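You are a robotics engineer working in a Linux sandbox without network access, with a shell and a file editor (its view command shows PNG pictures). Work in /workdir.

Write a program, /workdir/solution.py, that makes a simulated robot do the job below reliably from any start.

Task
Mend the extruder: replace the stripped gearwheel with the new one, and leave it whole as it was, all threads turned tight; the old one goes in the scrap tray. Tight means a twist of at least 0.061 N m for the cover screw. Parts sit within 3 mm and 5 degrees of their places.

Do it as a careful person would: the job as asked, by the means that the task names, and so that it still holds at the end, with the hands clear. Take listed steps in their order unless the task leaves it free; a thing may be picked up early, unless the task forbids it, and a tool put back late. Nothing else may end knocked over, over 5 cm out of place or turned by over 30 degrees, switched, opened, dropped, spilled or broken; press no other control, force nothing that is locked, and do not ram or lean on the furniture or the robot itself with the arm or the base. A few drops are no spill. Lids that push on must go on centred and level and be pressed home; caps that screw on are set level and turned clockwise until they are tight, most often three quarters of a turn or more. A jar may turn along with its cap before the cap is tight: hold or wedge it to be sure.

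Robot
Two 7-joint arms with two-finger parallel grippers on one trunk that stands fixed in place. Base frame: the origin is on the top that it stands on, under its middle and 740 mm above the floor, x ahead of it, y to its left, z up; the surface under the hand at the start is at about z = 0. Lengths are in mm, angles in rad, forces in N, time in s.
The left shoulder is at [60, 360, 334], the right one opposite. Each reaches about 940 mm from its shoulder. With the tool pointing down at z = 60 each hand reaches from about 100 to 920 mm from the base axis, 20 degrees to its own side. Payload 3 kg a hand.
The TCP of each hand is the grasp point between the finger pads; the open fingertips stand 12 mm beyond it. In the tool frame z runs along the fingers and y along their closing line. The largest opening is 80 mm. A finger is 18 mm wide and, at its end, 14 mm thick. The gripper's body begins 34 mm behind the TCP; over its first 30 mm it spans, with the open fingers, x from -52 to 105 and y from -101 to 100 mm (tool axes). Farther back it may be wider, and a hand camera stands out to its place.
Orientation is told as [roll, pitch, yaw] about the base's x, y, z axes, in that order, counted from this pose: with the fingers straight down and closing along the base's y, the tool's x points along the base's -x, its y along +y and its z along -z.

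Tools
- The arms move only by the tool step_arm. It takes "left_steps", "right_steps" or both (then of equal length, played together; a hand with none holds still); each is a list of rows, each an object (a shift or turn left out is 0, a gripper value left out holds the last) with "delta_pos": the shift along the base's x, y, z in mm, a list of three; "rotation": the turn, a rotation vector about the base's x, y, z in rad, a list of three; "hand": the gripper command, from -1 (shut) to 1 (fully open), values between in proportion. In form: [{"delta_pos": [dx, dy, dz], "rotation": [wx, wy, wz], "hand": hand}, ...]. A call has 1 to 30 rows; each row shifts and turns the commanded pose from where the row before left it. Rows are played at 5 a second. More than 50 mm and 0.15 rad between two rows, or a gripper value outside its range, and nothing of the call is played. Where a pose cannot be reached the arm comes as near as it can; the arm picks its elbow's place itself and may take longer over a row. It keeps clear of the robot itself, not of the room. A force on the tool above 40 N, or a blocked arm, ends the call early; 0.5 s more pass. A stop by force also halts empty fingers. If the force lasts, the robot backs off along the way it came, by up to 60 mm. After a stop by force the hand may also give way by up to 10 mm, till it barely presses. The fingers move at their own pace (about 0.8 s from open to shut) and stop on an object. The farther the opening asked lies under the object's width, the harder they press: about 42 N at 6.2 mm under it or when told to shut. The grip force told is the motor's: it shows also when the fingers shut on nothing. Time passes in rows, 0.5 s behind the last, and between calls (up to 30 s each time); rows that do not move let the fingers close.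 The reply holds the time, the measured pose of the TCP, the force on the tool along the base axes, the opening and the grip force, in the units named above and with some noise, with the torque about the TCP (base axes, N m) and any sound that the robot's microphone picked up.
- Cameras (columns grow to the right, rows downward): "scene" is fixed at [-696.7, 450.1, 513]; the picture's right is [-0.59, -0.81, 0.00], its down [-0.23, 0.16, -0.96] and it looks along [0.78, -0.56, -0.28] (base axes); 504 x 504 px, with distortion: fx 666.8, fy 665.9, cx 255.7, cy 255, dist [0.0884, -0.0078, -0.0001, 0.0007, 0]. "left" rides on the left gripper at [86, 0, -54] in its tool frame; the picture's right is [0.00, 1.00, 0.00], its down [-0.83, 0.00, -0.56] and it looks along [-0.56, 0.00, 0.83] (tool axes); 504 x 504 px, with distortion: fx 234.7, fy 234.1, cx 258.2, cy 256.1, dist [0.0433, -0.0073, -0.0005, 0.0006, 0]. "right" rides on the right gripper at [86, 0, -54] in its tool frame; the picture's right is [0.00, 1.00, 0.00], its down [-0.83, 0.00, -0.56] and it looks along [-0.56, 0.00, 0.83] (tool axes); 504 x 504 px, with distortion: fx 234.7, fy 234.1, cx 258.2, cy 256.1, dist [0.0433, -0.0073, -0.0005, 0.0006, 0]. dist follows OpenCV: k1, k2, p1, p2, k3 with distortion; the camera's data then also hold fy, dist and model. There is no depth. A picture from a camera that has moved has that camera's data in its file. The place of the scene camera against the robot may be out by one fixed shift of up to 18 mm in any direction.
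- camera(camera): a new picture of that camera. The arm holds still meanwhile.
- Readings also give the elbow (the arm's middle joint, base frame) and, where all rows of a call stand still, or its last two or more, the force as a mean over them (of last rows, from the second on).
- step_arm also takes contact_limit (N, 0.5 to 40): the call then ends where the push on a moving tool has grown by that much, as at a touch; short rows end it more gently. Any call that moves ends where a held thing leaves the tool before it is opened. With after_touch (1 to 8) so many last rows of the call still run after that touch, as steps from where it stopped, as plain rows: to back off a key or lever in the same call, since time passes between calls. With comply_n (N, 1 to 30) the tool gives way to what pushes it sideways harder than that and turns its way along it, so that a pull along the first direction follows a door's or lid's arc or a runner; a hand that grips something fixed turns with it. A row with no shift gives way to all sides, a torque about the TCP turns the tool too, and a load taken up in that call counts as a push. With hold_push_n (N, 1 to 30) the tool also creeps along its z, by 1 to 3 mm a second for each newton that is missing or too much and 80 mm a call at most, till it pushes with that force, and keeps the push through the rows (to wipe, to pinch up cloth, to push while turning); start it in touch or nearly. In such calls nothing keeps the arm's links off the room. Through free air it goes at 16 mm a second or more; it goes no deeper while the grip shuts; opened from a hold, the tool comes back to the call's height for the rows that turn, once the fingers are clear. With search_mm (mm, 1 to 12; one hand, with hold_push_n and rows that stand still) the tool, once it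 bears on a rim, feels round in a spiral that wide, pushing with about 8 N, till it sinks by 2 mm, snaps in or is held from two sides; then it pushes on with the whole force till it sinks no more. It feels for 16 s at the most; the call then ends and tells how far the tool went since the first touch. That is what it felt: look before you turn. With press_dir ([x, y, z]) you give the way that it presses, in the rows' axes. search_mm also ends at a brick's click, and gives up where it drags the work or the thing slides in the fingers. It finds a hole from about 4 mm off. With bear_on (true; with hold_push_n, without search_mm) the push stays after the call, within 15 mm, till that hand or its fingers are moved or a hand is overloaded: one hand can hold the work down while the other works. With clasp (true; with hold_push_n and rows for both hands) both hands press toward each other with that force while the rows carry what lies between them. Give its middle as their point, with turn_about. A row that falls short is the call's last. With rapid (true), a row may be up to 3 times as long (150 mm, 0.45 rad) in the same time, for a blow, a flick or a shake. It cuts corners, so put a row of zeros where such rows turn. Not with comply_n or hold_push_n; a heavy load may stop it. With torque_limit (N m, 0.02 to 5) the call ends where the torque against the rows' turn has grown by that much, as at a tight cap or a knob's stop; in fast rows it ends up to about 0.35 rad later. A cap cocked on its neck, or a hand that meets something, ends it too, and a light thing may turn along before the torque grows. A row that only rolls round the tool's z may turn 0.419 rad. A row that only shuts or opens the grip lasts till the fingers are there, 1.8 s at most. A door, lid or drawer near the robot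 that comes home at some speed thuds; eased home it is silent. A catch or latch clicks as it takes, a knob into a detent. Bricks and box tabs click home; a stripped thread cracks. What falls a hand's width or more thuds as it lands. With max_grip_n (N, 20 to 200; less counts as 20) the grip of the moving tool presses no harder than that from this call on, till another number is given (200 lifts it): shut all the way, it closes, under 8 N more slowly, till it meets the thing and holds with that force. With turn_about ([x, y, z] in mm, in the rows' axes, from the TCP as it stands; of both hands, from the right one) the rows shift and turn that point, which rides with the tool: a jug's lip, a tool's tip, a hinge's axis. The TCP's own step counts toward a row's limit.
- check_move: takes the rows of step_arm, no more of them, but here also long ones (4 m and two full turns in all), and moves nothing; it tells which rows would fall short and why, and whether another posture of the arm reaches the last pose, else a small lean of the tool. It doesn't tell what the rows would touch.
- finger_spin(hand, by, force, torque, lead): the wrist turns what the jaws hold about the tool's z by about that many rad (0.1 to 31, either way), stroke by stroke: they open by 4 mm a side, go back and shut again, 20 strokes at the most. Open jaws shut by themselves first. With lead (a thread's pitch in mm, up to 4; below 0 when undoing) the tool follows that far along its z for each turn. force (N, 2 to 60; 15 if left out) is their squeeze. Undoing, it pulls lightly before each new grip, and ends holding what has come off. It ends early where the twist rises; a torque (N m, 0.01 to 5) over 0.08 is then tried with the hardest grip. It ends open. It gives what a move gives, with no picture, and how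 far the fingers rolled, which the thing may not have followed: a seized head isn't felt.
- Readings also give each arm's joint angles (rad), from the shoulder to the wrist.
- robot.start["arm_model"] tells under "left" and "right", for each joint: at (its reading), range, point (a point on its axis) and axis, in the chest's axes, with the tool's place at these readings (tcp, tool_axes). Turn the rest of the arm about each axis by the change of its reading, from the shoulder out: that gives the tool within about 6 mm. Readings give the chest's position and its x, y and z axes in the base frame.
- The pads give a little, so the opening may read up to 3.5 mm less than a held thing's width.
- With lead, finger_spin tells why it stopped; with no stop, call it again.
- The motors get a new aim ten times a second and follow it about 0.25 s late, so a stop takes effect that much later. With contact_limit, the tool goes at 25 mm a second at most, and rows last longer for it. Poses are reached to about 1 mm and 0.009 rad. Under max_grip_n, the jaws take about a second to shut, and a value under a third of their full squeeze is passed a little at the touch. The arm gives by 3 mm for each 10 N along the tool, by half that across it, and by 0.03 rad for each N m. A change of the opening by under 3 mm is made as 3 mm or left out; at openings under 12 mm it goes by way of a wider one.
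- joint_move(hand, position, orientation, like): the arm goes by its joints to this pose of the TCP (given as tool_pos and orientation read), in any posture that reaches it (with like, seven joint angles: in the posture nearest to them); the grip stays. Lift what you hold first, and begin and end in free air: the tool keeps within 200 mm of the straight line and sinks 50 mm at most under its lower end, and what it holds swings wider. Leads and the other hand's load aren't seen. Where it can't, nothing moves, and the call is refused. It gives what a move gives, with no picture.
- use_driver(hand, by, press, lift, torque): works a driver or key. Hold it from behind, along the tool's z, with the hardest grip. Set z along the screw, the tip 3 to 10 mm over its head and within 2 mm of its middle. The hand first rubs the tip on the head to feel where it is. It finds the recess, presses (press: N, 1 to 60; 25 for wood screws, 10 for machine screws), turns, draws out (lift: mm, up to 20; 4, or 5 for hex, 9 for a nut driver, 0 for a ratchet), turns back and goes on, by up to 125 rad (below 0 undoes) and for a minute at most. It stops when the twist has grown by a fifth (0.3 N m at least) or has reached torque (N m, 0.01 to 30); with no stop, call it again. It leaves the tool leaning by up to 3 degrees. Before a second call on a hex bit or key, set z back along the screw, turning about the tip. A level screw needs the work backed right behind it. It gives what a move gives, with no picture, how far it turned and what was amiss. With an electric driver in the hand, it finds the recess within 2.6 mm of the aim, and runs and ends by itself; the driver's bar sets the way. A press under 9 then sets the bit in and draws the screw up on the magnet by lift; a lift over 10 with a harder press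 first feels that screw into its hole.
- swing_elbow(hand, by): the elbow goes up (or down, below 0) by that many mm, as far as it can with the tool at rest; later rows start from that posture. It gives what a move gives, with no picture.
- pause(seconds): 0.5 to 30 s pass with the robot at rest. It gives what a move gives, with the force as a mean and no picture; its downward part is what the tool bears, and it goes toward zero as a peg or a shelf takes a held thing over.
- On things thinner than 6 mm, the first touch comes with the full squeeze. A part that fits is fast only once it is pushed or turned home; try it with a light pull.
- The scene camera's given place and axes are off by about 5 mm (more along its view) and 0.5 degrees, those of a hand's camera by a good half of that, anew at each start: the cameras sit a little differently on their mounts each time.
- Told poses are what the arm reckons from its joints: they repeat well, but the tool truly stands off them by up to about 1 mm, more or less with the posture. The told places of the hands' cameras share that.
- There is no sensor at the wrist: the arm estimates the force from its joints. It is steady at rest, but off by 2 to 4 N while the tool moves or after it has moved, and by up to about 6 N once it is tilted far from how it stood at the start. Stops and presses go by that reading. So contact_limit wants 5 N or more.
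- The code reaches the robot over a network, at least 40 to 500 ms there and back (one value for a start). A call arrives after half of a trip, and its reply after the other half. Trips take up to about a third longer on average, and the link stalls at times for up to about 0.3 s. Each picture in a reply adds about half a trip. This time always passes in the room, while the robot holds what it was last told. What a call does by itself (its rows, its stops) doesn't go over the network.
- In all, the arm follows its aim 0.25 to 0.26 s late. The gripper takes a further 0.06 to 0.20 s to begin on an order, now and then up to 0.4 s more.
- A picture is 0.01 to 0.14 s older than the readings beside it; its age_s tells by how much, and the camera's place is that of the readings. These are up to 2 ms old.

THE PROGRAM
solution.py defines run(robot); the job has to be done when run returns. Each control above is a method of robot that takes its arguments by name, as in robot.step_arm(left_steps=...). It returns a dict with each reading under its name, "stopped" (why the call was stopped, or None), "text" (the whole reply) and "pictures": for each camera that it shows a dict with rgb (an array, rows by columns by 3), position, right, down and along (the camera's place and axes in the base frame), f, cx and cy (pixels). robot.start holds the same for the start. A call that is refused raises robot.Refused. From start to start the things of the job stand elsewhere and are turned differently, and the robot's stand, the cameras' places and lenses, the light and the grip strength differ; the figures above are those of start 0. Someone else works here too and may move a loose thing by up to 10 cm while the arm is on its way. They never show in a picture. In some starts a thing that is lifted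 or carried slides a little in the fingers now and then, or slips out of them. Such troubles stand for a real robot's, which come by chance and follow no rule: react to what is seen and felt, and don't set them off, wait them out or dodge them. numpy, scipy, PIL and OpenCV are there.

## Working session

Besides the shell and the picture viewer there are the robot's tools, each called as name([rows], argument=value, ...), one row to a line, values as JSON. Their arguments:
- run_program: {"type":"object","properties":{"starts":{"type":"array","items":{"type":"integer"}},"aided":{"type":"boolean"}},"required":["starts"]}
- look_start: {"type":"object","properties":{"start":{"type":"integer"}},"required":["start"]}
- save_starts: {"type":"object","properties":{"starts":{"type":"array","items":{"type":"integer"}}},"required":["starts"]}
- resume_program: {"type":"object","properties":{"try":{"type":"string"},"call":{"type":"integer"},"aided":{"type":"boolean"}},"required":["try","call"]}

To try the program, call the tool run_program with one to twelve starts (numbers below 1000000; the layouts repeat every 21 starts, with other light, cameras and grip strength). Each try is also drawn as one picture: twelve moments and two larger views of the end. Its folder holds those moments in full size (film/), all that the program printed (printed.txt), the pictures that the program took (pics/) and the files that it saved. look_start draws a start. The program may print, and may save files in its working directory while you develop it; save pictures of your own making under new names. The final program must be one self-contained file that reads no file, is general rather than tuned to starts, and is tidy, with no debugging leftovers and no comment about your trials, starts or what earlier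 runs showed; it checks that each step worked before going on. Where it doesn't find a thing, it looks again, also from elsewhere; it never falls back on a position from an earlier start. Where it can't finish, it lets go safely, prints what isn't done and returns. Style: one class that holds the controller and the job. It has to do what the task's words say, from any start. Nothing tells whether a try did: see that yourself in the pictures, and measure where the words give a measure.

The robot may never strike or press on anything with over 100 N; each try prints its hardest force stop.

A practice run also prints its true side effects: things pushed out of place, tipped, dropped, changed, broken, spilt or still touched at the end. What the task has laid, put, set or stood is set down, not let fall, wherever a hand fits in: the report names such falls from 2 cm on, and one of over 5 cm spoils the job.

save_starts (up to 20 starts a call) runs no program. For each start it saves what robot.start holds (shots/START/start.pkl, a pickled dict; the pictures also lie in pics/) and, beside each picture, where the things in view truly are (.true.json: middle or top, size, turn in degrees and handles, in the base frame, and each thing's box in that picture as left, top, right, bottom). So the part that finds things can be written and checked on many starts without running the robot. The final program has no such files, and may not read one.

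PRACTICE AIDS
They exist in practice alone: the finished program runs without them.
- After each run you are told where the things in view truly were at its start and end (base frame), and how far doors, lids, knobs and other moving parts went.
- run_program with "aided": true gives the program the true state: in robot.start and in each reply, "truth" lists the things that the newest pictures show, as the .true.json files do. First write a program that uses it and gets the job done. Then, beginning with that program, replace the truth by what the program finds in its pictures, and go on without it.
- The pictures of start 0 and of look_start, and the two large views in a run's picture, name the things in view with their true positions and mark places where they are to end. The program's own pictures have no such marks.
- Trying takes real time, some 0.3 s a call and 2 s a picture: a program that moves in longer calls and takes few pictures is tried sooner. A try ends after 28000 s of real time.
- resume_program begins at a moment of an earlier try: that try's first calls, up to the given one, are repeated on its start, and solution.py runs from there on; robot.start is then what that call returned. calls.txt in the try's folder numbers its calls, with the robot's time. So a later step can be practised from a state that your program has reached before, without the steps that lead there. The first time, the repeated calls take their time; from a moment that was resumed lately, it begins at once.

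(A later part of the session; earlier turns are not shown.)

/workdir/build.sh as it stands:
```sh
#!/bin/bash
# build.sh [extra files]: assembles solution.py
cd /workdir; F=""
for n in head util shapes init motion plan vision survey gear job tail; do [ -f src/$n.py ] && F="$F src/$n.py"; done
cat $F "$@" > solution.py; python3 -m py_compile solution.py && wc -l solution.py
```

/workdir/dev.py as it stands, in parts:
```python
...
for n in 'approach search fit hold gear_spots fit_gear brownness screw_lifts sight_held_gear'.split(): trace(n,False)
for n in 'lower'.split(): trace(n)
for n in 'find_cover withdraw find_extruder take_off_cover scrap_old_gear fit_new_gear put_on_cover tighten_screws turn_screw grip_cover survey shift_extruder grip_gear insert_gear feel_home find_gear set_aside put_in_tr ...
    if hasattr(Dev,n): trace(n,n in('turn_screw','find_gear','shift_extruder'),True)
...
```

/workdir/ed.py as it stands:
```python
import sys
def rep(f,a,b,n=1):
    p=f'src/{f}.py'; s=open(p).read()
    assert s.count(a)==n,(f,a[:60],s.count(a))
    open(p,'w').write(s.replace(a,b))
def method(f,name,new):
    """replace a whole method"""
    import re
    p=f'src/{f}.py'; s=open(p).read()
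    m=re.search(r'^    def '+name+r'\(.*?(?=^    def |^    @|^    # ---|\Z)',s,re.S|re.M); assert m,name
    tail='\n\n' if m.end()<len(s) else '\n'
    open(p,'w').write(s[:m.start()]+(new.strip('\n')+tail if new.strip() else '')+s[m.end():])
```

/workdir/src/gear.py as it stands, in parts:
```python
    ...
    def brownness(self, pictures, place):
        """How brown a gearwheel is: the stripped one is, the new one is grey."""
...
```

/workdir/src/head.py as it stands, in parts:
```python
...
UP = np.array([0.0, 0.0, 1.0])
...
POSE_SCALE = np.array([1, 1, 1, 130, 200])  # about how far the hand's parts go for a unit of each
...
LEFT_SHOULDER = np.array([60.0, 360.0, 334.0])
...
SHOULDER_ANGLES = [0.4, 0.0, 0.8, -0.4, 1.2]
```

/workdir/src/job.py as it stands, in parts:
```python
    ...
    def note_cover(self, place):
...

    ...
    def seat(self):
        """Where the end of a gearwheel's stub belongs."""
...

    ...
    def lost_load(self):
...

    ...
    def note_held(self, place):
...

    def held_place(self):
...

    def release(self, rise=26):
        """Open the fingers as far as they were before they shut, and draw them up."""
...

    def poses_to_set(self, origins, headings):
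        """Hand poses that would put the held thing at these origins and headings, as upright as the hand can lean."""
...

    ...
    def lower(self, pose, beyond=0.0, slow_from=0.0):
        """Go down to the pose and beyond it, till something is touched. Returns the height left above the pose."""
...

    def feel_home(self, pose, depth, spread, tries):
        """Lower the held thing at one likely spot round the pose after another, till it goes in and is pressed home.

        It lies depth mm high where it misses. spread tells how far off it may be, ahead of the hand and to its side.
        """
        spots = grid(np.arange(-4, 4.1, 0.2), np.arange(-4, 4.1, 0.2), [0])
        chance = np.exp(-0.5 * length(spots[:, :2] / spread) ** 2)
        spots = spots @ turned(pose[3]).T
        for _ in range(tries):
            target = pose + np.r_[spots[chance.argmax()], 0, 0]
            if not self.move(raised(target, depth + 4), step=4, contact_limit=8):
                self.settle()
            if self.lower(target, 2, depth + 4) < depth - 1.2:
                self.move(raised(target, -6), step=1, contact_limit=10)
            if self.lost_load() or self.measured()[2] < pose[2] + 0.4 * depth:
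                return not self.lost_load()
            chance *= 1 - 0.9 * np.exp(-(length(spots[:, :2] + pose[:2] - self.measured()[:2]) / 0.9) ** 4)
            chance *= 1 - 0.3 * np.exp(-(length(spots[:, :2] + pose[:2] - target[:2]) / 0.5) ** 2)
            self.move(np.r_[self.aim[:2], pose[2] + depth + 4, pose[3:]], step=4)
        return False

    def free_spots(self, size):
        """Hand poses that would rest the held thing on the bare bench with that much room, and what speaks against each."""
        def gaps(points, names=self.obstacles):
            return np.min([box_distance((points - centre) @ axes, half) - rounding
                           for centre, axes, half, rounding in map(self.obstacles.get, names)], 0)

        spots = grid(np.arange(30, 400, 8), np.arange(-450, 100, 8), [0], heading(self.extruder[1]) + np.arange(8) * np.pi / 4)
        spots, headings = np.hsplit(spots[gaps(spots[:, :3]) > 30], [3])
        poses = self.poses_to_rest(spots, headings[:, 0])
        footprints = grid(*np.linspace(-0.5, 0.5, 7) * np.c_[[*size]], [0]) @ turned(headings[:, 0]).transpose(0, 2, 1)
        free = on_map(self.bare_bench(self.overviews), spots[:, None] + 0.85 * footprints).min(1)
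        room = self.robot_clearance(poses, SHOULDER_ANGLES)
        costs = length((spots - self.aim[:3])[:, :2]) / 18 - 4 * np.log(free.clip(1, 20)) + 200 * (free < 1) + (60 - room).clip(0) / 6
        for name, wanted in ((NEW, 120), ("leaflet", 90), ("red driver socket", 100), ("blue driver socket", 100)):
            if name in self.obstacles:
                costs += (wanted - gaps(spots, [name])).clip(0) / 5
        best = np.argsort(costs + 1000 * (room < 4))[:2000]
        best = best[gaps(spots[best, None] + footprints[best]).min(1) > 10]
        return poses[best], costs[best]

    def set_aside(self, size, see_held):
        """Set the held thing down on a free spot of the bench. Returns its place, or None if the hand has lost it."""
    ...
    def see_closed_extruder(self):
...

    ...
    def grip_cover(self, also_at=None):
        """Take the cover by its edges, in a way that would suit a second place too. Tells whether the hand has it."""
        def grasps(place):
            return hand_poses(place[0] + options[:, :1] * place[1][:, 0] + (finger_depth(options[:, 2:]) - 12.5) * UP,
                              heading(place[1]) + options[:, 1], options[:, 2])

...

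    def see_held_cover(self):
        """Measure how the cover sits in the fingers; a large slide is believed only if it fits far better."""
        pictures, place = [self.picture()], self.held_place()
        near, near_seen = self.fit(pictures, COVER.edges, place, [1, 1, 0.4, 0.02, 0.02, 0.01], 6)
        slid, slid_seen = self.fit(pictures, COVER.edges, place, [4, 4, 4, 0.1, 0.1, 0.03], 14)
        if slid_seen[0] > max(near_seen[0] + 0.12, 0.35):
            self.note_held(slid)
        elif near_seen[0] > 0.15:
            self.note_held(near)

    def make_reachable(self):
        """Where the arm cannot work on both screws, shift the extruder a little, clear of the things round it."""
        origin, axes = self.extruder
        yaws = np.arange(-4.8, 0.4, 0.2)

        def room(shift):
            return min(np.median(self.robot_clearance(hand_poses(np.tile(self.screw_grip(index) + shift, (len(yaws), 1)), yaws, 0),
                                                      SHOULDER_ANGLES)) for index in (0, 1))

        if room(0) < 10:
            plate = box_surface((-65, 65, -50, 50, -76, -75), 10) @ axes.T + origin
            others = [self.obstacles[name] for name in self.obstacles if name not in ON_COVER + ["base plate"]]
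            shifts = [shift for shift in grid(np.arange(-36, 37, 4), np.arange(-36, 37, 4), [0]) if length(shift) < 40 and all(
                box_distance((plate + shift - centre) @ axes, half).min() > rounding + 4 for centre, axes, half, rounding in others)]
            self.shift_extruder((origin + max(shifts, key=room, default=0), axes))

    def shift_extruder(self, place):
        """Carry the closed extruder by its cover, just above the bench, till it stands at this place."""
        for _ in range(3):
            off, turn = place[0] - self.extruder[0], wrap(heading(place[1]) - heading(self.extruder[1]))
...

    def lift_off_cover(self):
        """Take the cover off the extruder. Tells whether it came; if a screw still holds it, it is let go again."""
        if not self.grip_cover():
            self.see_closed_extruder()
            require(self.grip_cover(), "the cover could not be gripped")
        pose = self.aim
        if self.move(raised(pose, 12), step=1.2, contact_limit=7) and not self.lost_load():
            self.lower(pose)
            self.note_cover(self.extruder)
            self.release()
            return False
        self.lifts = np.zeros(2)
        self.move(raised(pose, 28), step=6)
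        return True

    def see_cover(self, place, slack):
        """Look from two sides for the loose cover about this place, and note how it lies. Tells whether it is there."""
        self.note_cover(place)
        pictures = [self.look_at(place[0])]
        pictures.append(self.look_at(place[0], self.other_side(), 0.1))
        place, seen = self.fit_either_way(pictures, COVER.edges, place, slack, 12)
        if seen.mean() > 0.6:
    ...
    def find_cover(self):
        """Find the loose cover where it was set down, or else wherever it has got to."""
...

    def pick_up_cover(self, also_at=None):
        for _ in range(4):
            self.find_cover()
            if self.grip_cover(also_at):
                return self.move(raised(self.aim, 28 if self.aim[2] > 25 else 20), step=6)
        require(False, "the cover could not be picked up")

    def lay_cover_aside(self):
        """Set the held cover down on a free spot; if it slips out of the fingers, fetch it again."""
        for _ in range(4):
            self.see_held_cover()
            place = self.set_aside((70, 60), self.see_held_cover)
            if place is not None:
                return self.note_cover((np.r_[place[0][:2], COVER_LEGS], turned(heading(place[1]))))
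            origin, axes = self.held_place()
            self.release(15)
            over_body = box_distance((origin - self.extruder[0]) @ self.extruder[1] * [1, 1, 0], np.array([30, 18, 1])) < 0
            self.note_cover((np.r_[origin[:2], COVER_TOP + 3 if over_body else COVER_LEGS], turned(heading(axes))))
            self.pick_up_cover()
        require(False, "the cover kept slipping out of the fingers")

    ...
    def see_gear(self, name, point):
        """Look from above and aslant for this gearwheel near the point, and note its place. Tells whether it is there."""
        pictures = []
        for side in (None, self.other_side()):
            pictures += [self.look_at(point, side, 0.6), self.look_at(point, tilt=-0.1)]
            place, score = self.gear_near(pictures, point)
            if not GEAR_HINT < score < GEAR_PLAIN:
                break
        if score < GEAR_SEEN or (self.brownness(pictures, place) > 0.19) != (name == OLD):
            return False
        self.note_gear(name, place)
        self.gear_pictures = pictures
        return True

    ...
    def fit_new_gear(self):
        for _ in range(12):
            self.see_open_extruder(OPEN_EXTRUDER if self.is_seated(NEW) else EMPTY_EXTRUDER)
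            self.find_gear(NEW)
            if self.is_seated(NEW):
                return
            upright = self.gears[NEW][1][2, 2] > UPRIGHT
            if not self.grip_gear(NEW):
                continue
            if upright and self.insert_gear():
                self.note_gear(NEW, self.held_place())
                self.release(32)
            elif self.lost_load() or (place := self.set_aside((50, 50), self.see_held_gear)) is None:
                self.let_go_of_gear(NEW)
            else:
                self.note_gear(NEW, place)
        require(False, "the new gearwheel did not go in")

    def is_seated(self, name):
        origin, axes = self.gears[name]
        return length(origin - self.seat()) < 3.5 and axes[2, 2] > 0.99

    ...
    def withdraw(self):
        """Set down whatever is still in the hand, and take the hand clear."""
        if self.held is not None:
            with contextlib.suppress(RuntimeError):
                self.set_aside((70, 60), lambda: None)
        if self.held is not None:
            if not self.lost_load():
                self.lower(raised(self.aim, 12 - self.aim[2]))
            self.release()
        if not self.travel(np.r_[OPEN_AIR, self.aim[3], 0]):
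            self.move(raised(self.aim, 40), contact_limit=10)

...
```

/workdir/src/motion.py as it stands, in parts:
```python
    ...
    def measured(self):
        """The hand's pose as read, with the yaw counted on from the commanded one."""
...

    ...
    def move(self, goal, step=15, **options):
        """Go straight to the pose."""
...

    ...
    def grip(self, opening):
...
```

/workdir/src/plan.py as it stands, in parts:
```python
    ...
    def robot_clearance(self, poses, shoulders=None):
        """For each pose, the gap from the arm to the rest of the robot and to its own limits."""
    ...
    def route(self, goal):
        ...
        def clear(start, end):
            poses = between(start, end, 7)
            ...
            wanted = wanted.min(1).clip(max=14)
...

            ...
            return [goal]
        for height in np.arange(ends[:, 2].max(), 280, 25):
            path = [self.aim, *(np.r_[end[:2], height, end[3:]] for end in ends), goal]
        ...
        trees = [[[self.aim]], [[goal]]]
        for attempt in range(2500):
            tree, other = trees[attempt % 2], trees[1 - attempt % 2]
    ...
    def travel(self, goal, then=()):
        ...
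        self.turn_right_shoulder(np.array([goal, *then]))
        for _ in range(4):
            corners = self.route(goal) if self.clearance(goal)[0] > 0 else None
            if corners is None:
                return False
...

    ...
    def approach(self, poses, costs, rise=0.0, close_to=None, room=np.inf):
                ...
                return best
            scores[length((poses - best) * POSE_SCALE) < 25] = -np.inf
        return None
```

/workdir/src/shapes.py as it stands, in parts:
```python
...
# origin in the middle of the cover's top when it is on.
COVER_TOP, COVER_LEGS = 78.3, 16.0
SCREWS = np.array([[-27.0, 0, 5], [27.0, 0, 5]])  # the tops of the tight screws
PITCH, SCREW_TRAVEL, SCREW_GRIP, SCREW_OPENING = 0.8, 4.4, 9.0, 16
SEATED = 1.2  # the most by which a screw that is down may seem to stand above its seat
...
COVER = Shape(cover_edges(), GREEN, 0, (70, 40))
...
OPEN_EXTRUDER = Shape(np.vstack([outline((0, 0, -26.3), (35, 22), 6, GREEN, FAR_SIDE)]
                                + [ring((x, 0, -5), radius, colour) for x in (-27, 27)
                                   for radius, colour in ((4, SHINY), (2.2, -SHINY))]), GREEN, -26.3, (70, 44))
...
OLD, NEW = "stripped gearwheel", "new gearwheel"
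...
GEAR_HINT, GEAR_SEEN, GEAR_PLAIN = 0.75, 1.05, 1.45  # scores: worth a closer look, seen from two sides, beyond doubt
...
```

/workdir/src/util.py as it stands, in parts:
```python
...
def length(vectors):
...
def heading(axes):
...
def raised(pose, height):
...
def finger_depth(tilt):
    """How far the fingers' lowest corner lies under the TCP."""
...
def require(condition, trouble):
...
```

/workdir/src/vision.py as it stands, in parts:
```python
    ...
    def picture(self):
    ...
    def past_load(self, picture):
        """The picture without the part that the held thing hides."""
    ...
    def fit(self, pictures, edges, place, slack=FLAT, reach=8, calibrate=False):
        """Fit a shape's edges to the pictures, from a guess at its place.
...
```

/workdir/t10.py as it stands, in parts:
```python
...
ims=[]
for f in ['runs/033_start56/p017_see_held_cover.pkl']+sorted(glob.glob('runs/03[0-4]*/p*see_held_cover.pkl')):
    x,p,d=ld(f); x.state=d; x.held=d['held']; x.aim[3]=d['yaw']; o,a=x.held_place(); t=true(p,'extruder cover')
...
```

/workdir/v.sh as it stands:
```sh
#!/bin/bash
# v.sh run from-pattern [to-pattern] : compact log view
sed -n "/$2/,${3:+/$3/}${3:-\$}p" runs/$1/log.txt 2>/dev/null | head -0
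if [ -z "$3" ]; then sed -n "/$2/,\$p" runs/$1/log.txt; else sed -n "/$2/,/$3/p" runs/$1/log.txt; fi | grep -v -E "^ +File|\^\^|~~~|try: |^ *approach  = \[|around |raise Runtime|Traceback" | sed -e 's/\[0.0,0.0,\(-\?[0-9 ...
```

View /workdir/tmp/m.png

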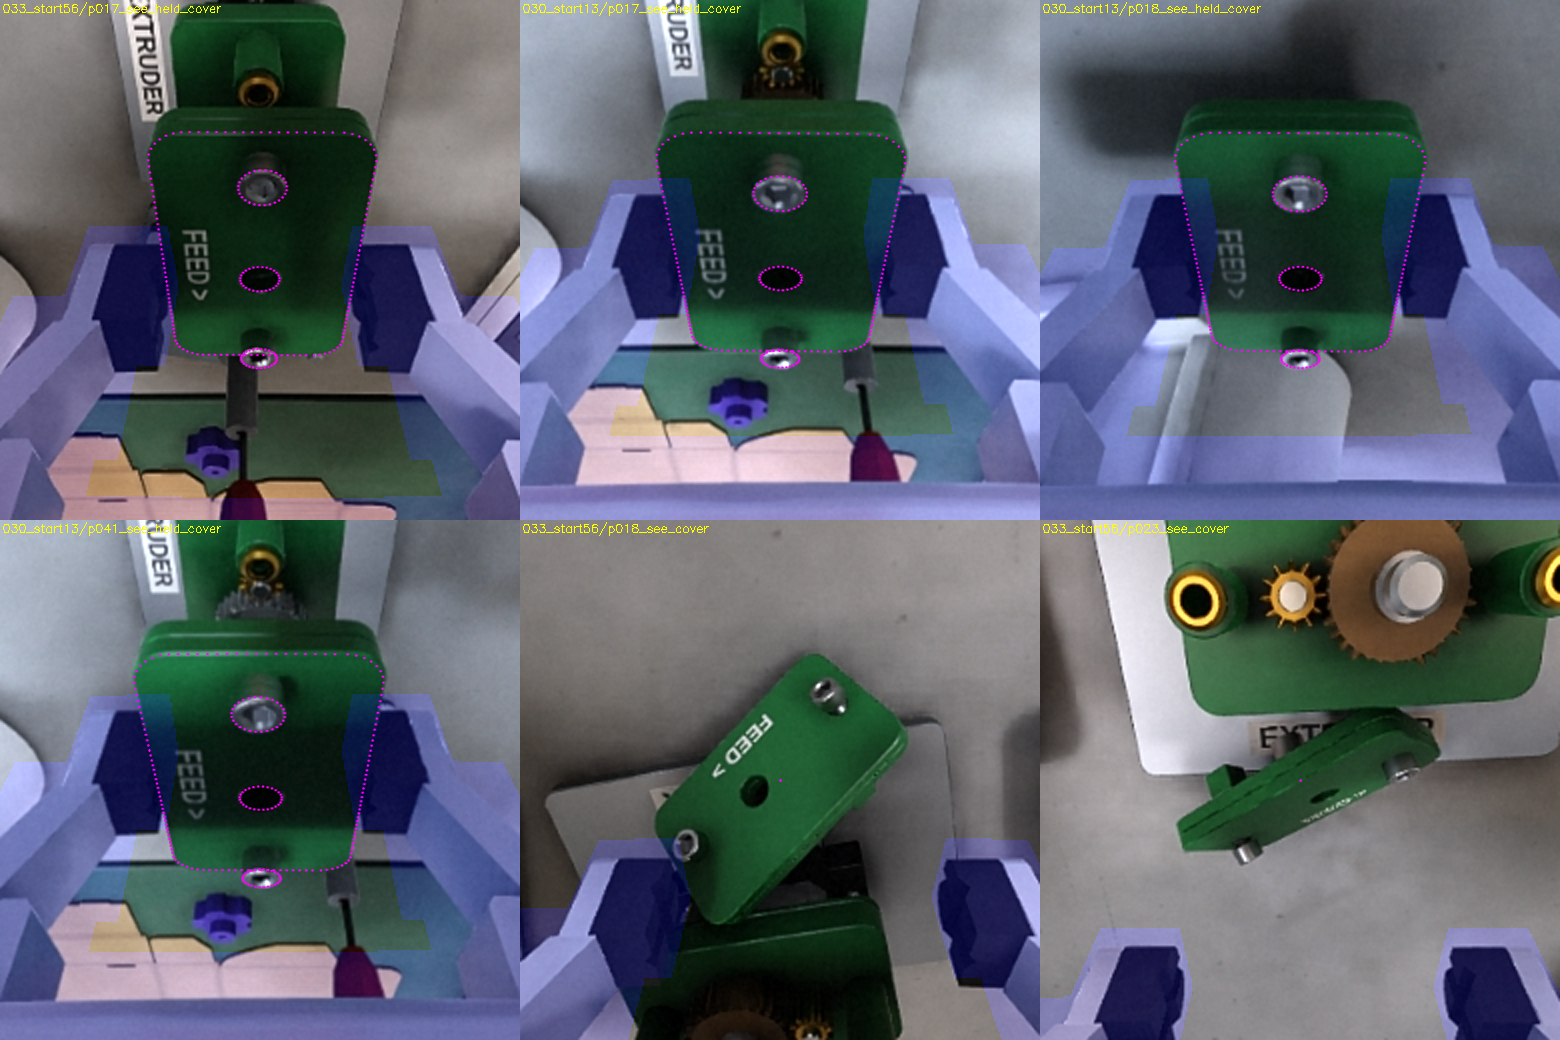

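```bash
cd /workdir && python3 - <<'EOF'
from ed import *
# cover
rep('job','(finger_depth(options[:, 2:]) - 12.5) * UP','(finger_depth(options[:, 2:]) - COVER_GRIP) * UP')
rep('shapes','COVER_TOP, COVER_LEGS = 78.3, 16.0\n','COVER_TOP, COVER_LEGS = 78.3, 16.0\nCOVER_GRIP = 14.5  # how far under its top the fingers reach\n')
method('job','see_held_cover','''
    def see_held_cover(self):
        """Measure how the cover sits in the fingers; a large slide is believed only if it fits far better."""
        pictures, (origin, axes) = [self.picture()], self.held_place()
        near, near_seen = self.fit(pictures, COVER.edges, (origin, axes), [1, 1, 0.4, 0.02, 0.02, 0.01], 6)
        slid, slid_seen = max((self.fit(pictures, COVER.edges, (origin - drop * UP, axes), [3, 3, 3, 0.08, 0.08, 0.03], 11)
                               for drop in ((0, 6, 12) if near_seen[0] < 0.55 else (0,))), key=lambda fit: fit[1][0])
        if slid_seen[0] > max(near_seen[0] + 0.12, 0.35):
            self.note_held(slid)
        elif near_seen[0] > 0.15:
            self.note_held(near)
        return pictures[0]

    def cover_has_sunk(self):
        """Tells whether the cover has slid so far down the fingers that it needs a new grip."""
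        return self.held_place()[0][2] - self.measured()[2] + finger_depth(self.aim[4]) < COVER_GRIP - 4

    def seat_cover(self):
        """From just above the extruder, put the held cover on and let go. Tells whether it went on; if not, it stays held."""
        pose = self.poses_to_set(self.extruder[0], heading(self.extruder[1]))[0]
        self.move(raised(pose, 20), step=5)
        if not self.feel_home(pose, 5, (1.0, 0.9), 14):
            self.move(raised(pose, 28), step=6)
            return False
        self.lifts = np.full(2, SCREW_TRAVEL)
        self.note_cover(self.extruder)
        self.release()
        return True
''')
method('job','lift_off_cover','''
    def lift_off_cover(self):
        """Take the cover off the extruder. Tells whether it came away alone and well held; if not, it is put back."""
        if not self.grip_cover():
            self.see_closed_extruder()
            require(self.grip_cover(), "the cover could not be gripped")
        pose, (origin, axes) = self.aim, self.extruder
        stuck = self.move(raised(pose, 12), step=1.2, contact_limit=13) or self.move(raised(pose, 28), step=6)
        if not stuck:
            pictures = [self.past_load(self.see_held_cover())]
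            stayed, came = (self.fit(pictures, OPEN_EXTRUDER.edges, (origin + lift * UP, axes), [3, 3, 0, 0, 0, 0.03], 9)[1][0]
                            for lift in (0, 28))
            stuck = came > max(stayed + 0.1, 0.35)
        if stuck and not self.lost_load():
            self.lower(pose)
            self.note_cover(self.extruder)
            self.release()
            return False
        self.lifts = np.zeros(2)
        return self.lost_load() or not (self.cover_has_sunk() and self.seat_cover())
''')
method('job','pick_up_cover','''
    def pick_up_cover(self, also_at=None):
        """Fetch the loose cover; where it sinks in the fingers, set it down and take it anew."""
        for _ in range(6):
            self.find_cover()
            if not self.grip_cover(also_at):
                continue
            pose = self.aim
            self.move(raised(pose, 28 if pose[2] > 25 else 20), step=6)
            self.see_held_cover()
            if not (self.lost_load() or self.cover_has_sunk()):
                return
            self.lower(pose)
            self.note_cover(self.cover)
            self.release()
        require(False, "the cover could not be picked up")
''')
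rep('job','''        for _ in range(4):
            self.see_held_cover()
            place = self.set_aside((70, 60), self.see_held_cover)''','''        for _ in range(4):
            place = self.set_aside((70, 60), self.see_held_cover)''')
rep('job','''                self.see_held_cover()
                pose = self.poses_to_set(self.extruder[0], heading(self.extruder[1]))[0]
                self.move(raised(pose, 26), step=5)
                if self.feel_home(pose, 5, (1.0, 0.8), 12):
                    self.lifts = np.full(2, SCREW_TRAVEL)
                    self.note_cover(self.extruder)
                    return self.release()
                self.move(raised(pose, 28), step=6)
''','''                self.see_held_cover()
                if self.seat_cover():
                    return
''')
# feel_home
rep('job','''            if self.lower(target, 2, depth + 4) < depth - 1.2:
                self.move''','''            left = self.lower(target, 2, depth + 4)
            if left < depth - 1.2:
                self.move''')
rep('job','''            chance *= 1 - 0.9 * np.exp(-(length(spots[:, :2] + pose[:2] - self.measured()[:2]) / 0.9) ** 4)
''','''            away = length(spots[:, :2] + pose[:2] - self.measured()[:2])
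            chance *= 1 - 0.9 * np.exp(-(away / 0.9) ** 4)
            if left < 5:  # part of the way in, so the spot is close by
                chance *= 0.1 + np.exp(-(away / 1.5) ** 2)
''')
# free spots
rep('job','np.arange(-450, 100, 8), [0]','np.arange(-450, 20, 8), [0]')
rep('job','spots[gaps(spots[:, :3]) > 30]','spots[(gaps(spots[:, :3]) > 30) & (length(spots[:, :2] - LEFT_SHOULDER[:2]) > 390)]')
# gear in its seat
rep('job','''        if score < GEAR_SEEN or (self.brownness(pictures, place) > 0.19) != (name == OLD):''',
'''        least = GEAR_SEEN - 0.12 * self.is_seated(place)
        if score < least or (self.brownness(pictures, place) > 0.19) != (name == OLD):''')
rep('job','self.is_seated(NEW)','self.is_seated(self.gears[NEW])',2)
rep('job','''    def is_seated(self, name):
        origin, axes = self.gears[name]
        return length(origin - self.seat()) < 3.5 and axes[2, 2] > 0.99''','''    def is_seated(self, place):
        return length(place[0] - self.seat()) < 3.5 and place[1][2, 2] > 0.99''')
# planning
rep('plan','np.arange(ends[:, 2].max(), 280, 25)','ends[:, 2].max() + np.r_[0:32:8, 32:200:25]')
rep('plan','range(2500)','range(1200)')
rep('plan','''            scores[length((poses - best) * POSE_SCALE) < 25] = -np.inf
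''','''            scores[length((poses - best) * POSE_SCALE) < 25] = -np.inf
            scores += 0.12 * self.robot_clearance(poses, SHOULDER_ANGLES).clip(max=30)
''')
EOF
cat t1.py | head -30; python3 t1.py
```

```text
exec(open('off.py').read())
import io
ims=[]
def case(x,P,ext,gear,tag):
    x.overviews=P; x.note_surroundings(); x.note_extruder(ext); x.note_gear(NEW,(gear,np.eye(3)))
    x.state=dict(x.state); x.state['right_joint angles']=[0.4]*7
    x.opening=42
    pose=np.r_[ext[0]-0.5*UP,heading(ext[1]),0]; x.aim=raised(pose,28); F=tool_frame(pose)
    x.held=((ext[0]-pose[:3])@F,F.T@ext[1]); x.load=COVER_POINTS@x.held[1].T+x.held[0]
    t0=time.process_time(); poses,c=x.free_spots((70,60)); s=poses[:,:3]*[1,1,0]; h=poses[:,3]; t1=time.process_time()
    cr=x.clearance(poses*[1,1,1,1,-1]+[0,0,0,0,0.3],(),SHOULDER_ANGLES)<4
    rb=(60-x.robot_clearance(poses,SHOULDER_ANGLES)).clip(0)/6
    g=np.min([x.clearance(poses,(),SHOULDER_ANGLES),x.clearance(raised(poses,12),(),SHOULDER_ANGLES),x.clearance(raised(poses,24),None,SHOULDER_ANGLES)],0)
    sc=np.where(g>1.5,6*np.log(g.clip(1,16))-c-15*cr,-np.inf); o=np.argsort(-sc)
    print(tag,'cpu %.1f %.1f'%(t1-t0,time.process_time()-t1),len(c),'free',(c<150).sum(),'feasible',((c<150)&(g>1.5)).sum(),[(int(s[i,0]),int(s[i,1]),float(round(h[i],1)),round(c[i]),int(cr[i]),round(rb[i]),round(g[i])) for i in o[:3]])
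    rgb=[x.bench_maps(P,lambda im:im[...,k],1.0) for k in (2,1,0)]
    a=mapimg(np.dstack([mean_where(*r) for r in rgb])*1.2).copy()
    for i in np.flatnonzero((c<150)&(g>1.5)): cv2.circle(a,mappt(s[i]),2,(0,255,255),-1)
    i=o[0]; cs=np.array([[-35,-20,0],[35,-20,0],[35,20,0],[-35,20,0]])@turned(h[i]).T+s[i]
    cv2.polylines(a,[np.array([mappt(p) for p in cs])],True,(255,0,255),2); cv2.putText(a,tag,(4,20),0,0.6,(255,0,0),2); ims.append(cv2.resize(a,None,fx=0.7,fy=0.7,interpolation=cv2.INTER_AREA))
x=new(); case(x,[raw(x,'032_start45',n,16) for n in (149,152,156)],(np.array([203,-155,78.3]),turned(-np.pi/2)),np.array([39,-180,0.]),'45')
for r in '027_start28 028_start1 028_start21 028_start6 030_start13 030_start17 030_start2 030_start9 031_start19 031_start7 031_start8'.split():
    fs=sorted(glob.glob(f'runs/{r}/*_survey.pkl'))
    ns=[int(f.split('/p')[-1][:3]) for f in fs]; k=next(i for i in range(3,len(ns)) if ns[i]>ns[i-1]+1)
    x=new(); L=[ld(f,x) for f in fs[k:k+3]]; P=[l[1] for l in L]
    g=next(true(p,'gearwheel') for p in P if true(p,'gearwheel'))
    case(x,P,L[0][2]['extruder'],np.array(g['centre'])*[1,1,0],r)
sheet(ims,3)
45 cpu 0.7 1.4 742 free 112 feasible 12 [(302, -226, 0.0, 6, 0, 0, 20), (302, -218, 0.0, 8, 0, 0, 13), (294, -50, 0.0, 10, 0, 0, 20)]
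027_start28 cpu 0.7 2.2 823 free 182 feasible 73 [(342, -50, 0.0, 12, 0, 0, 16), (350, 14, 0.0, 13, 0, 0, 11), (150, -146, 0.0, 15, 0, 7, 16)]
028_start1 cpu 0.6 1.4 800 free 471 feasible 175 [(126, -178, -2.4, 2, 0, 7, 16), (142, -162, 0.0, 2, 0, 7, 20), (134, -170, -2.4, 2, 0, 7, 16)]
028_start21 cpu 0.6 2.0 1228 free 170 feasible 167 [(150, -146, 0.0, 18, 0, 7, 16), (150, -138, -1.6, 16, 0, 8, 11), (166, -82, -0.8, 15, 0, 9, 8)]
028_start6 cpu 0.6 1.3 623 free 434 feasible 240 [(142, -162, 0.0, 2, 0, 7, 20), (126, -178, -2.4, 2, 0, 7, 16), (150, -162, 0.0, 3, 0, 6, 24)]
030_start13 cpu 0.6 1.8 760 free 472 feasible 217 [(142, -162, 0.0, 2, 0, 7, 20), (126, -178, -2.3, 2, 0, 7, 16), (150, -162, 0.0, 2, 0, 6, 24)]
030_start17 cpu 0.6 1.7 803 free 406 feasible 239 [(142, -162, -0.0, 2, 0, 7, 20), (126, -178, -2.4, 2, 0, 7, 16), (150, -162, -0.0, 2, 0, 6, 24)]
030_start2 cpu 0.5 1.9 1767 free 376 feasible 375 [(150, -186, -2.4, 4, 0, 3, 17), (142, -186, -1.6, 4, 0, 4, 24), (142, -186, -2.4, 4, 0, 4, 24)]
030_start9 cpu 0.5 0.8 1013 free 762 feasible 23 [(86, -194, -2.4, 5, 1, 9, 8), (70, -194, -1.6, 4, 1, 9, 7), (70, -202, -1.6, 5, 1, 9, 6)]
031_start19 cpu 0.6 1.7 1124 free 360 feasible 334 [(142, -186, -1.6, 1, 0, 4, 20), (142, -186, -2.4, 2, 0, 4, 21), (134, -186, -1.6, 2, 0, 5, 24)]
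031_start7 cpu 0.5 1.7 781 free 159 feasible 67 [(350, 6, 0.0, 11, 0, 0, 18), (150, -146, 0.0, 16, 0, 7, 16), (350, 14, 0.0, 13, 0, 0, 10)]
031_start8 cpu 0.4 0.8 641 free 499 feasible 236 [(126, -178, -2.4, 2, 0, 7, 15), (142, -162, -0.0, 2, 0, 7, 20), (134, -162, -0.0, 3, 0, 8, 14)]
```

```bash
cd /workdir && python3 - <<'EOF'
from ed import *
rep('job','''            if not (self.lost_load() or self.cover_has_sunk()):
                return
            self.lower(pose)
            self.note_cover(self.cover)''','''            if not self.lost_load():
                if not self.cover_has_sunk():
                    return
                self.lower(pose)
            self.note_cover(self.cover)''')
EOF
sed -i "s/for n in 'lower'.split(): trace(n)/for n in 'lower cover_has_sunk'.split(): trace(n)/; s/grip_cover survey/grip_cover lift_off_cover survey/" dev.py; ./build.sh dev.py
```

```text
1641 solution.py
```

run_program(starts=[56,50,54,60], aided=true)

```text
start 56: the program ran to its end; ended at 711 s after 468 calls; force stops 0; side effects: none; picture: runs/036_start56/film.png
truly, at the start (base frame, mm): gearwheel middle [283.0, -363.0, 20.0], turned -114.0 degrees; extruder cover middle [253.0, -205.0, 70.0], turned -90.0 degrees; cover screw middle [253.0, -178.0, 75.0], turned -90.0 degrees; cover screw middle [253.0, -232.0, 75.0], turned -90.0 degrees; stripped gearwheel middle [253.0, -210.0, 62.0], turned -90.0 degrees; scrap top [248.0, -55.0, 4.0], turned -90.0 degrees; red hex driver middle [248.0, -417.0, 78.0], turned -109.0 degrees; extruder leaflet middle [499.0, -216.0, 133.0], turned -101.0 degrees; tool stand middle [231.0, -363.0, 23.0], turned -109.0 degrees; purple knob middle [225.0, -551.0, 10.0], turned -75.0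 degrees; blue hex driver middle [363.0, 90.0, 83.0], turned -90.0 degrees; extruder body middle [253.0, -205.0, 37.0], turned -90.0 degrees; brown mailer left lid wing middle [276.0, -652.0, 2.0], turned to 0.0 degrees (shut 90.0, open 0.0); brown mailer left back ear middle [184.0, -638.0, 2.0], turned to 0.0 degrees (shut 90.0, open 0.0)
truly, at the end (base frame, mm): gearwheel middle [253.0, -208.0, 62.0], turned 136.0 degrees; extruder cover middle [253.0, -203.0, 70.0], turned -91.0 degrees; cover screw middle [254.0, -177.0, 75.0], turned 2.0 degrees; cover screw middle [253.0, -231.0, 75.0], turned 89.0 degrees; stripped gearwheel middle [250.0, -56.0, 20.0], turned 115.0 degrees; scrap top [248.0, -55.0, 4.0], turned -90.0 degrees; scrap tray middle [248.0, -55.0, 13.0], turned -90.0 degrees; extruder body middle [253.0, -204.0, 37.0], turned -91.0 degrees; extruder leaflet middle [499.0, -216.0, 133.0], turned -101.0 degrees; red hex driver middle [248.0, -418.0, 78.0], turned -109.0 degrees; tool stand middle [231.0, -363.0, 23.0], turned -109.0 degrees
truly, parts that move: brown mailer left lid wing turns from 90 (shut) to 0 (open) degrees: 0 at the start, 0 to 0 on the way, 0 at the end; brown mailer left back ear turns from 90 (shut) to 0 (open) degrees: 0 at the start, 0 to 0 on the way, 0 at the end; brown mailer left inner wall turns from 90 (shut) to 0 (open) degrees: 0 at the start, 0 to 0 on the way, 0 at the end; brown mailer left wall top turns from 90 (shut) to 0 (open) degrees: 0 at the start, 0 to 0 on the way, 0 at the end; brown mailer lid turns from 90 (shut) to 0 (open) degrees: -0 at the start, -0 to -0 on the way, -0 at the end; brown mailer tuck flap turns from 90 (shut) to 0 (open) degrees: -0 at the start, -0 to -0 on the way, -0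 at the end

start 50: the program ran to its end; ended at 888 s after 493 calls; force stops 0; side effects: none; picture: runs/036_start50/film.png
truly, at the start (base frame, mm): gearwheel middle [319.0, -366.0, 16.0], turned -69.0 degrees; extruder cover middle [253.0, -205.0, 70.0], turned -90.0 degrees; cover screw middle [253.0, -178.0, 75.0], turned -90.0 degrees; cover screw middle [253.0, -232.0, 75.0], turned -90.0 degrees; stripped gearwheel middle [253.0, -210.0, 62.0], turned -90.0 degrees; blue hex driver middle [363.0, 90.0, 83.0], turned -90.0 degrees; extruder leaflet middle [471.0, -216.0, 133.0], turned -89.0 degrees; red hex driver middle [247.0, -417.0, 78.0], turned -77.0 degrees; mailer leaflet middle [554.0, -760.0, 133.0], turned -90.0 degrees; print head leaflet middle [532.0, 335.0, 133.0], turned -90.0 degrees; brown mailer left lid wing middle [276.0, -652.0, 2.0], turned to 0.0 degrees (shut 90.0, open 0.0); purple knob middle [225.0, -551.0, 10.0], turned -75.0 degrees; front cowl middle [345.0, 205.0, 15.0], turned -90.0 degrees; brown mailer tuck flap middle [360.0, -760.0, 2.0], turned to -0.0 degrees (shut 90.0, open 0.0); scrap tray middle [248.0, -55.0, 13.0], turned -90.0 degrees; fan grille middle [258.0, 105.0, 16.0], turned -90.0 degrees
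truly, at the end (base frame, mm): gearwheel middle [254.0, -210.0, 62.0], turned -149.0 degrees; extruder cover middle [254.0, -205.0, 70.0], turned -91.0 degrees; cover screw middle [254.0, -178.0, 75.0], turned 144.0 degrees; cover screw middle [253.0, -232.0, 75.0], turned -77.0 degrees; stripped gearwheel middle [248.0, -56.0, 20.0], turned 115.0 degrees; scrap top [248.0, -55.0, 4.0], turned -90.0 degrees; blue hex driver middle [363.0, 90.0, 83.0], turned -90.0 degrees; scrap tray middle [248.0, -55.0, 13.0], turned -90.0 degrees; extruder body middle [254.0, -205.0, 37.0], turned -91.0 degrees; fan grille middle [258.0, 105.0, 16.0], turned -90.0 degrees; extruder leaflet middle [471.0, -216.0, 133.0], turned -89.0 degrees; cowl screw middle [253.0, 179.0, 17.0], turned -90.0 degrees; front cowl middle [345.0, 205.0, 15.0], turned -90.0 degrees; cowl screw middle [253.0, 221.0, 17.0], turned -90.0 degrees; red hex driver middle [247.0, -417.0, 78.0], turned -77.0 degrees; tool stand middle [204.0, -380.0, 23.0], turned -77.0 degrees
truly, parts that move: brown mailer left lid wing turns from 90 (shut) to 0 (open) degrees: 0 at the start, 0 to 0 on the way, 0 at the end; brown mailer tuck flap turns from 90 (shut) to 0 (open) degrees: -0 at the start, -0 to -0 on the way, -0 at the end; brown mailer left inner wall turns from 90 (shut) to 0 (open) degrees: 0 at the start, 0 to 0 on the way, 0 at the end; brown mailer left wall top turns from 90 (shut) to 0 (open) degrees: 0 at the start, 0 to 0 on the way, 0 at the end; brown mailer lid turns from 90 (shut) to 0 (open) degrees: -0 at the start, -0 to -0 on the way, -0 at the end; brown mailer left outer wall turns from 90 (shut) to 0 (open) degrees: 0 at the start, 0 to 0 on the way, 0 at the end; brown mailer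 left back ear turns from 90 (shut) to 0 (open) degrees: 0 at the start, 0 to 0 on the way, 0 at the end

start 54: the program ran to its end; ended at 679 s after 449 calls; force stops 0; side effects: none; picture: runs/036_start54/film.png
truly, at the start (base frame, mm): gearwheel middle [346.0, -366.0, 16.0], turned -31.0 degrees; extruder cover middle [253.0, -205.0, 70.0], turned -90.0 degrees; cover screw middle [253.0, -178.0, 75.0], turned -90.0 degrees; cover screw middle [253.0, -232.0, 75.0], turned -90.0 degrees; stripped gearwheel middle [253.0, -210.0, 62.0], turned -90.0 degrees; scrap top [248.0, -55.0, 4.0], turned -90.0 degrees; blue hex driver middle [363.0, 90.0, 83.0], turned -90.0 degrees; red hex driver middle [241.0, -405.0, 78.0], turned -70.0 degrees; extruder leaflet middle [507.0, -207.0, 133.0], turned -99.0 degrees; purple knob middle [225.0, -551.0, 10.0], turned -75.0 degrees; mailer leaflet middle [554.0, -760.0, 133.0], turned -90.0 degrees; brown mailer left lid wing middle [276.0, -652.0, 2.0], turned to 0.0 degrees (shut 90.0, open 0.0); brown mailer tuck flap middle [360.0, -760.0, 2.0], turned to -0.0 degrees (shut 90.0, open 0.0); tool stand middle [194.0, -373.0, 23.0], turned -70.0 degrees; scrap tray middle [248.0, -55.0, 13.0], turned -90.0 degrees; brown mailer lid middle [275.0, -760.0, 2.0], turned to -0.0 degrees (shut 90.0, open 0.0)
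truly, at the end (base frame, mm): gearwheel middle [253.0, -208.0, 62.0], turned -112.0 degrees; extruder cover middle [253.0, -203.0, 70.0], turned -92.0 degrees; cover screw middle [254.0, -176.0, 75.0], turned 155.0 degrees; cover screw middle [253.0, -230.0, 75.0], turned -77.0 degrees; stripped gearwheel middle [249.0, -56.0, 20.0], turned 115.0 degrees; scrap top [248.0, -55.0, 4.0], turned -90.0 degrees; scrap tray middle [248.0, -55.0, 13.0], turned -90.0 degrees; extruder body middle [254.0, -203.0, 37.0], turned -92.0 degrees; extruder leaflet middle [507.0, -207.0, 133.0], turned -99.0 degrees; red hex driver middle [241.0, -405.0, 78.0], turned -70.0 degrees; tool stand middle [194.0, -373.0, 23.0], turned -70.0 degrees
truly, parts that move: brown mailer left lid wing turns from 90 (shut) to 0 (open) degrees: 0 at the start, 0 to 0 on the way, 0 at the end; brown mailer tuck flap turns from 90 (shut) to 0 (open) degrees: -0 at the start, -0 to -0 on the way, -0 at the end; brown mailer lid turns from 90 (shut) to 0 (open) degrees: -0 at the start, -0 to -0 on the way, -0 at the end; brown mailer left inner wall turns from 90 (shut) to 0 (open) degrees: 0 at the start, 0 to 0 on the way, 0 at the end; brown mailer left wall top turns from 90 (shut) to 0 (open) degrees: 0 at the start, 0 to 0 on the way, 0 at the end; brown mailer left back ear turns from 90 (shut) to 0 (open) degrees: 0 at the start, 0 to 0 on the way, 0 at the end

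start 60: the program ran to its end; ended at 938 s after 524 calls; force stops 0; side effects: none; picture: runs/036_start60/film.png
truly, at the start (base frame, mm): gearwheel middle [306.0, -350.0, 16.0], turned -165.0 degrees; extruder cover middle [253.0, -205.0, 70.0], turned -90.0 degrees; cover screw middle [253.0, -178.0, 75.0], turned -90.0 degrees; cover screw middle [253.0, -232.0, 75.0], turned -90.0 degrees; stripped gearwheel middle [253.0, -210.0, 62.0], turned -90.0 degrees; scrap top [248.0, -55.0, 4.0], turned -90.0 degrees; red hex driver middle [224.0, -420.0, 78.0], turned -91.0 degrees; purple knob middle [225.0, -551.0, 10.0], turned -75.0 degrees; brown mailer left lid wing middle [276.0, -652.0, 2.0], turned to 0.0 degrees (shut 90.0, open 0.0); extruder leaflet middle [497.0, -217.0, 133.0], turned -100.0 degrees; blue hex driver middle [363.0, 90.0, 83.0], turned -90.0 degrees; tool stand middle [191.0, -374.0, 23.0], turned -91.0 degrees; mailer leaflet middle [554.0, -760.0, 133.0], turned -90.0 degrees; brown mailer left back ear middle [184.0, -638.0, 2.0], turned to 0.0 degrees (shut 90.0, open 0.0); brown mailer tuck flap middle [360.0, -760.0, 2.0], turned to -0.0 degrees (shut 90.0, open 0.0); brown mailer lid middle [275.0, -760.0, 2.0], turned to -0.0 degrees (shut 90.0, open 0.0)
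truly, at the end (base frame, mm): gearwheel middle [254.0, -210.0, 62.0], turned 117.0 degrees; extruder cover middle [253.0, -205.0, 70.0], turned -90.0 degrees; cover screw middle [253.0, -178.0, 75.0], turned 53.0 degrees; cover screw middle [254.0, -232.0, 75.0], turned -151.0 degrees; stripped gearwheel middle [250.0, -60.0, 20.0], turned 115.0 degrees; scrap top [248.0, -55.0, 4.0], turned -90.0 degrees; blue hex driver middle [363.0, 90.0, 83.0], turned -90.0 degrees; scrap tray middle [248.0, -55.0, 13.0], turned -90.0 degrees; extruder body middle [253.0, -205.0, 37.0], turned -90.0 degrees; fan grille middle [258.0, 105.0, 16.0], turned -90.0 degrees; extruder leaflet middle [497.0, -217.0, 133.0], turned -100.0 degrees; red hex driver middle [224.0, -420.0, 78.0], turned -91.0 degrees; brown mailer right inner wall middle [95.0, -952.0, 2.0], turned to 0.0 degrees (shut 90.0, open 0.0); brown mailer right wall top middle [95.0, -920.0, 2.0], turned to 0.0 degrees (shut 90.0, open 0.0); brown mailer right front ear middle [6.0, -882.0, 2.0], turned to -0.0 degrees (shut 90.0, open 0.0); brown mailer right outer wall middle [95.0, -887.0, 2.0], turned to 0.0 degrees (shut 90.0, open 0.0)
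truly, parts that move: brown mailer left lid wing turns from 90 (shut) to 0 (open) degrees: 0 at the start, 0 to 0 on the way, 0 at the end; brown mailer left back ear turns from 90 (shut) to 0 (open) degrees: 0 at the start, 0 to 0 on the way, 0 at the end; brown mailer tuck flap turns from 90 (shut) to 0 (open) degrees: -0 at the start, -0 to -0 on the way, -0 at the end; brown mailer lid turns from 90 (shut) to 0 (open) degrees: -0 at the start, -0 to -0 on the way, -0 at the end; light switch rocker turns from -7 (shut) to 7 (open) degrees: 7 at the start, 7 to 7 on the way, 7 at the end; brown mailer left inner wall turns from 90 (shut) to 0 (open) degrees: 0 at the start, 0 to 0 on the way, 0 at the end; brown mailer left wall top turns from 90 (shut) to 0 (open) degrees: 0 at the start, 0 to 0 on the way, 0 at the end; brown mailer right inner wall turns from 90 (shut) to 0 (open) degrees: 0 at the start, 0 to 0 on the way, 0 at the end
```

```bash
cd /workdir; cat dg.py | head -30; python3 dg.py 036 | cut -c1-220; W=160 ./v.sh 036_start56 '> lift_off_cover' '> scrap_old' | head -50
```

```text
import sys,re,glob
for f in sorted(glob.glob(f'runs/{sys.argv[1]}*/log.txt')):
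    out=[]
    for l in open(f):
        l=re.sub(r'\[\d\.\d -?\d\.\d+\]','',l).strip()
        if m:=re.match(r'> (\w+) call \d+ t=(\d+)\S* ?(.*)',l):
            n=m[1]
            if n in('take_off_cover','scrap_old_gear','fit_new_gear','put_on_cover','tighten_screws','withdraw'): out.append(f'\n  {n}@{m[2]}')
            elif n=='turn_screw': out.append('ts'+m[3])
            elif n!='find_extruder': out.append(n.replace('_gear','').replace('_cover','C'))
        elif l.startswith('!'):
            if 'touch' in l: out.append('t'+re.findall(r', ([-\d.]+)\] \[',l)[-1])
            elif 'torque grew' in l: out.append('TQ')
            elif 'check_move' in l: out.append('ref')
            else: out.append('{'+l[l.find('{')+1:][:90]+'}')
        elif m:=re.match(r'fit +=.*\[([\d.,]+)\]\) *(cpu.*)?$',l):
            v=[float(u) for u in m[1].split(',')]
            if len(v)==1 and v[0]<0.6: out.append(f'weak{v[0]}')
        elif m:=re.match(r'fit_gear +=.*> ([-\d.]+)\)',l):
            if float(m[1])<1.55: out.append('g'+m[1])
        elif m:=re.match(r'screw_lifts += (.*)',l): out.append(m[1].replace('-0.0','0'))
        elif m:=re.match(r'(\w+) += (False|None)',l):
            if m[1]!='turn_screw': out.append(m[1]+'='+m[2])
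        elif re.match(r'DROP|Stopped|The ex|\w*Error|END',l): out.append(l[:160])
    print(f[5:-8],' '.join(out))
036_start50 survey 
  take_off_cover@45 ts(0 7.10) [4.4,0.3] ts(1 6.72) weak0.36 [4.5,4.6] survey lift_offC gripC weak0.0 set_aside weak0.5 weak0.5 weak0.5 weak0.19 t13.6 
  scrap_old_gear@293 find g1.42 g0.92 g0.71 g1.26 g1.33 g0.88 g0.56 g1.09 grip g1.34 g1.41 put_in_tray t24.4 find 
  fit_new_gear@380 find grip insert feel_home t73.5 t75.2 t74.3 t73.6 t74.6 t73.8 t67.4 t67.4 find 
  put_on_cover@471 findC gripC weak0.49 weak0.49 weak0.49 weak0.22 feel_home t78.3 t78.2 t82.8 t78.3 t75.8 
  tighten_screws@529 ts(0 -6.50) [0.4,4.5] ts(1 -6.50) [0.3,0] ts(1 -1.00) TQ ts(0 -1.37) TQ [0.1,0.4] shift_extruder The extruder is mended. 
  withdraw@884 END 493 887.4
036_start54 survey 
  take_off_cover@35 ts(0 7.10) [4.4,0.3] ts(1 6.72) weak0.47 [4.2,4.4] survey lift_offC gripC weak0.0 set_aside weak0.5 weak0.5 weak0.5 weak0.2 t13.8 
  scrap_old_gear@251 find grip g1.51 put_in_tray t23.9 find 
  fit_new_gear@297 find grip insert feel_home t66.3 t66.1 find 
  put_on_cover@349 findC gripC weak0.53 weak0.54 weak0.55 weak0.21 feel_home t75.3 t75.1 
  tighten_screws@387 ts(0 -6.50) [-0.1,4.4] ts(1 -6.50) [-0.1,0] ts(1 -1.00) TQ ts(0 -1.00) TQ [0.1,0.3] shift_extruder The extruder is mended. 
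  withdraw@676 END 449 678.9
036_start56 survey 
  take_off_cover@38 ts(0 7.10) [4.1,0] ts(1 7.10) weak0.44 [4.0,4.4] survey lift_offC gripC weak0.58 weak0.58 weak0.0 set_aside weak0.47 weak0.47 weak0.47 weak0.19 t13.3 
  scrap_old_gear@264 find grip g1.51 put_in_tray t24.6 find 
  fit_new_gear@311 find grip insert feel_home t72.9 t73.7 t73.2 t67.4 t67.4 find 
  put_on_cover@380 findC gripC weak0.47 weak0.46 weak0.46 weak0.18 weak0.57 weak0.56 feel_home t76.3 t76.3 
  tighten_screws@421 ts(0 -6.50) [-0.1,4.3] ts(1 -6.50) [-0.1,0] ts(1 -1.00) TQ ts(0 -1.00) TQ [0.2,0.1] shift_extruder The extruder is mended. 
  withdraw@709 END 468 711.4
036_start60 survey 
  take_off_cover@41 ts(0 7.10) [4.6,0.6] ts(1 6.35) weak0.34 [4.4,4.6] survey lift_offC gripC weak0.52 weak0.51 weak0.52 weak0.06 weak0.0 set_aside weak0.01 weak0.06 weak0.54 weak0.54 t24.7 
  scrap_old_gear@276 find g1.42 g0.93 g0.71 g1.28 g1.30 g0.74 g0.72 g1.12 grip g1.29 g1.09 put_in_tray t25.2 find g1.40 g0.87 g0.63 g1.18 g1.37 g0.87 g0.45 g1.03 
  fit_new_gear@380 weak0.58 survey find grip insert feel_home t66.3 t66.3 find g1.36 g1.00 g0.64 g1.09 g1.43 g1.00 g0.67 g1.10 
  put_on_cover@492 weak0.42 survey findC gripC weak0.38 weak0.38 weak0.38 weak0.23 weak0.48 weak0.48 weak0.32 weak0.04 feel_home t82.4 t77.6 t75.4 
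  tighten_screws@576 ts(0 -6.50) [0.2,4.4] ts(1 -6.50) [0.3,0.1] ts(1 -1.12) TQ ts(0 -1.37) TQ [0.6,0.8] shift_extruder gripC The extruder is mended. 
  withdraw@934 END 524 937.4
> lift_off_cover t=235.7 
> grip_cover t=235.7 
pic16 t=242.4 [253.2,-204.9,102.1,-1.57,0] w=56.3
fit = (<[253.6,-205.6,78.3] -89.9> [0.77]) 
lower ([253.56,-205.61,75.8,-1.57,0]) = -0.00 
hold = True 
grip_cover = True 
pic17 t=250.2 [253.8,-205.4,104.5,-1.57,0] w=39.5 cov[253,-204,99]y-90t0 scr[253,-178,104]y-106t0 scr[253,-232,104]y-21t0
fit = (<[253.6,-205.3,107.0] [0.5,-0.5,-90.0]> [0.58]) 
fit = (<[253.6,-205.3,107.0] [0.6,-0.6,-90.0]> [0.58]) 
fit = (<[253.8,-204.3,78.3] -89.6> [0.68]) 
fit = (<[253.0,-205.3,106.3] -89.9> [0]) 
cover_has_sunk () = False 
lift_off_cover = True 
> set_aside t=250.2 
pic18 t=256.4 [141.6,-161.7,38.0,0,0] w=39.5 cov[140,-162,33]y0t0 scr[114,-162,38]y-16t0 scr[167,-162,38]y69t0
fit = (<[141.5,-162.3,40.7] [0.5,-0.1,-0.1]> [0.47]) 
fit = (<[141.3,-162.3,40.8] [0.4,-0.1,-0.1]> [0.47]) 
fit = (<[141.4,-162.3,40.7] [0.4,-0.1,-0.1]> [0.47]) 
fit = (<[133.4,-162.4,29.5] [0,5.0,0.3]> [0.19]) 
! t=261.9 step_arm {'stopped': "stopped in row 17 (left hand): touch"} [142.0, -162.1, 13.3] [0.5, 0, 0.3]
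lower ([141.59,-161.71,13.45,0,0] 8 12) = -0.15 
set_aside = <[141.9,-162.7,16.0] [0.2,-0.1,0.2]> 
> scrap_old_gear t=264.5 
```

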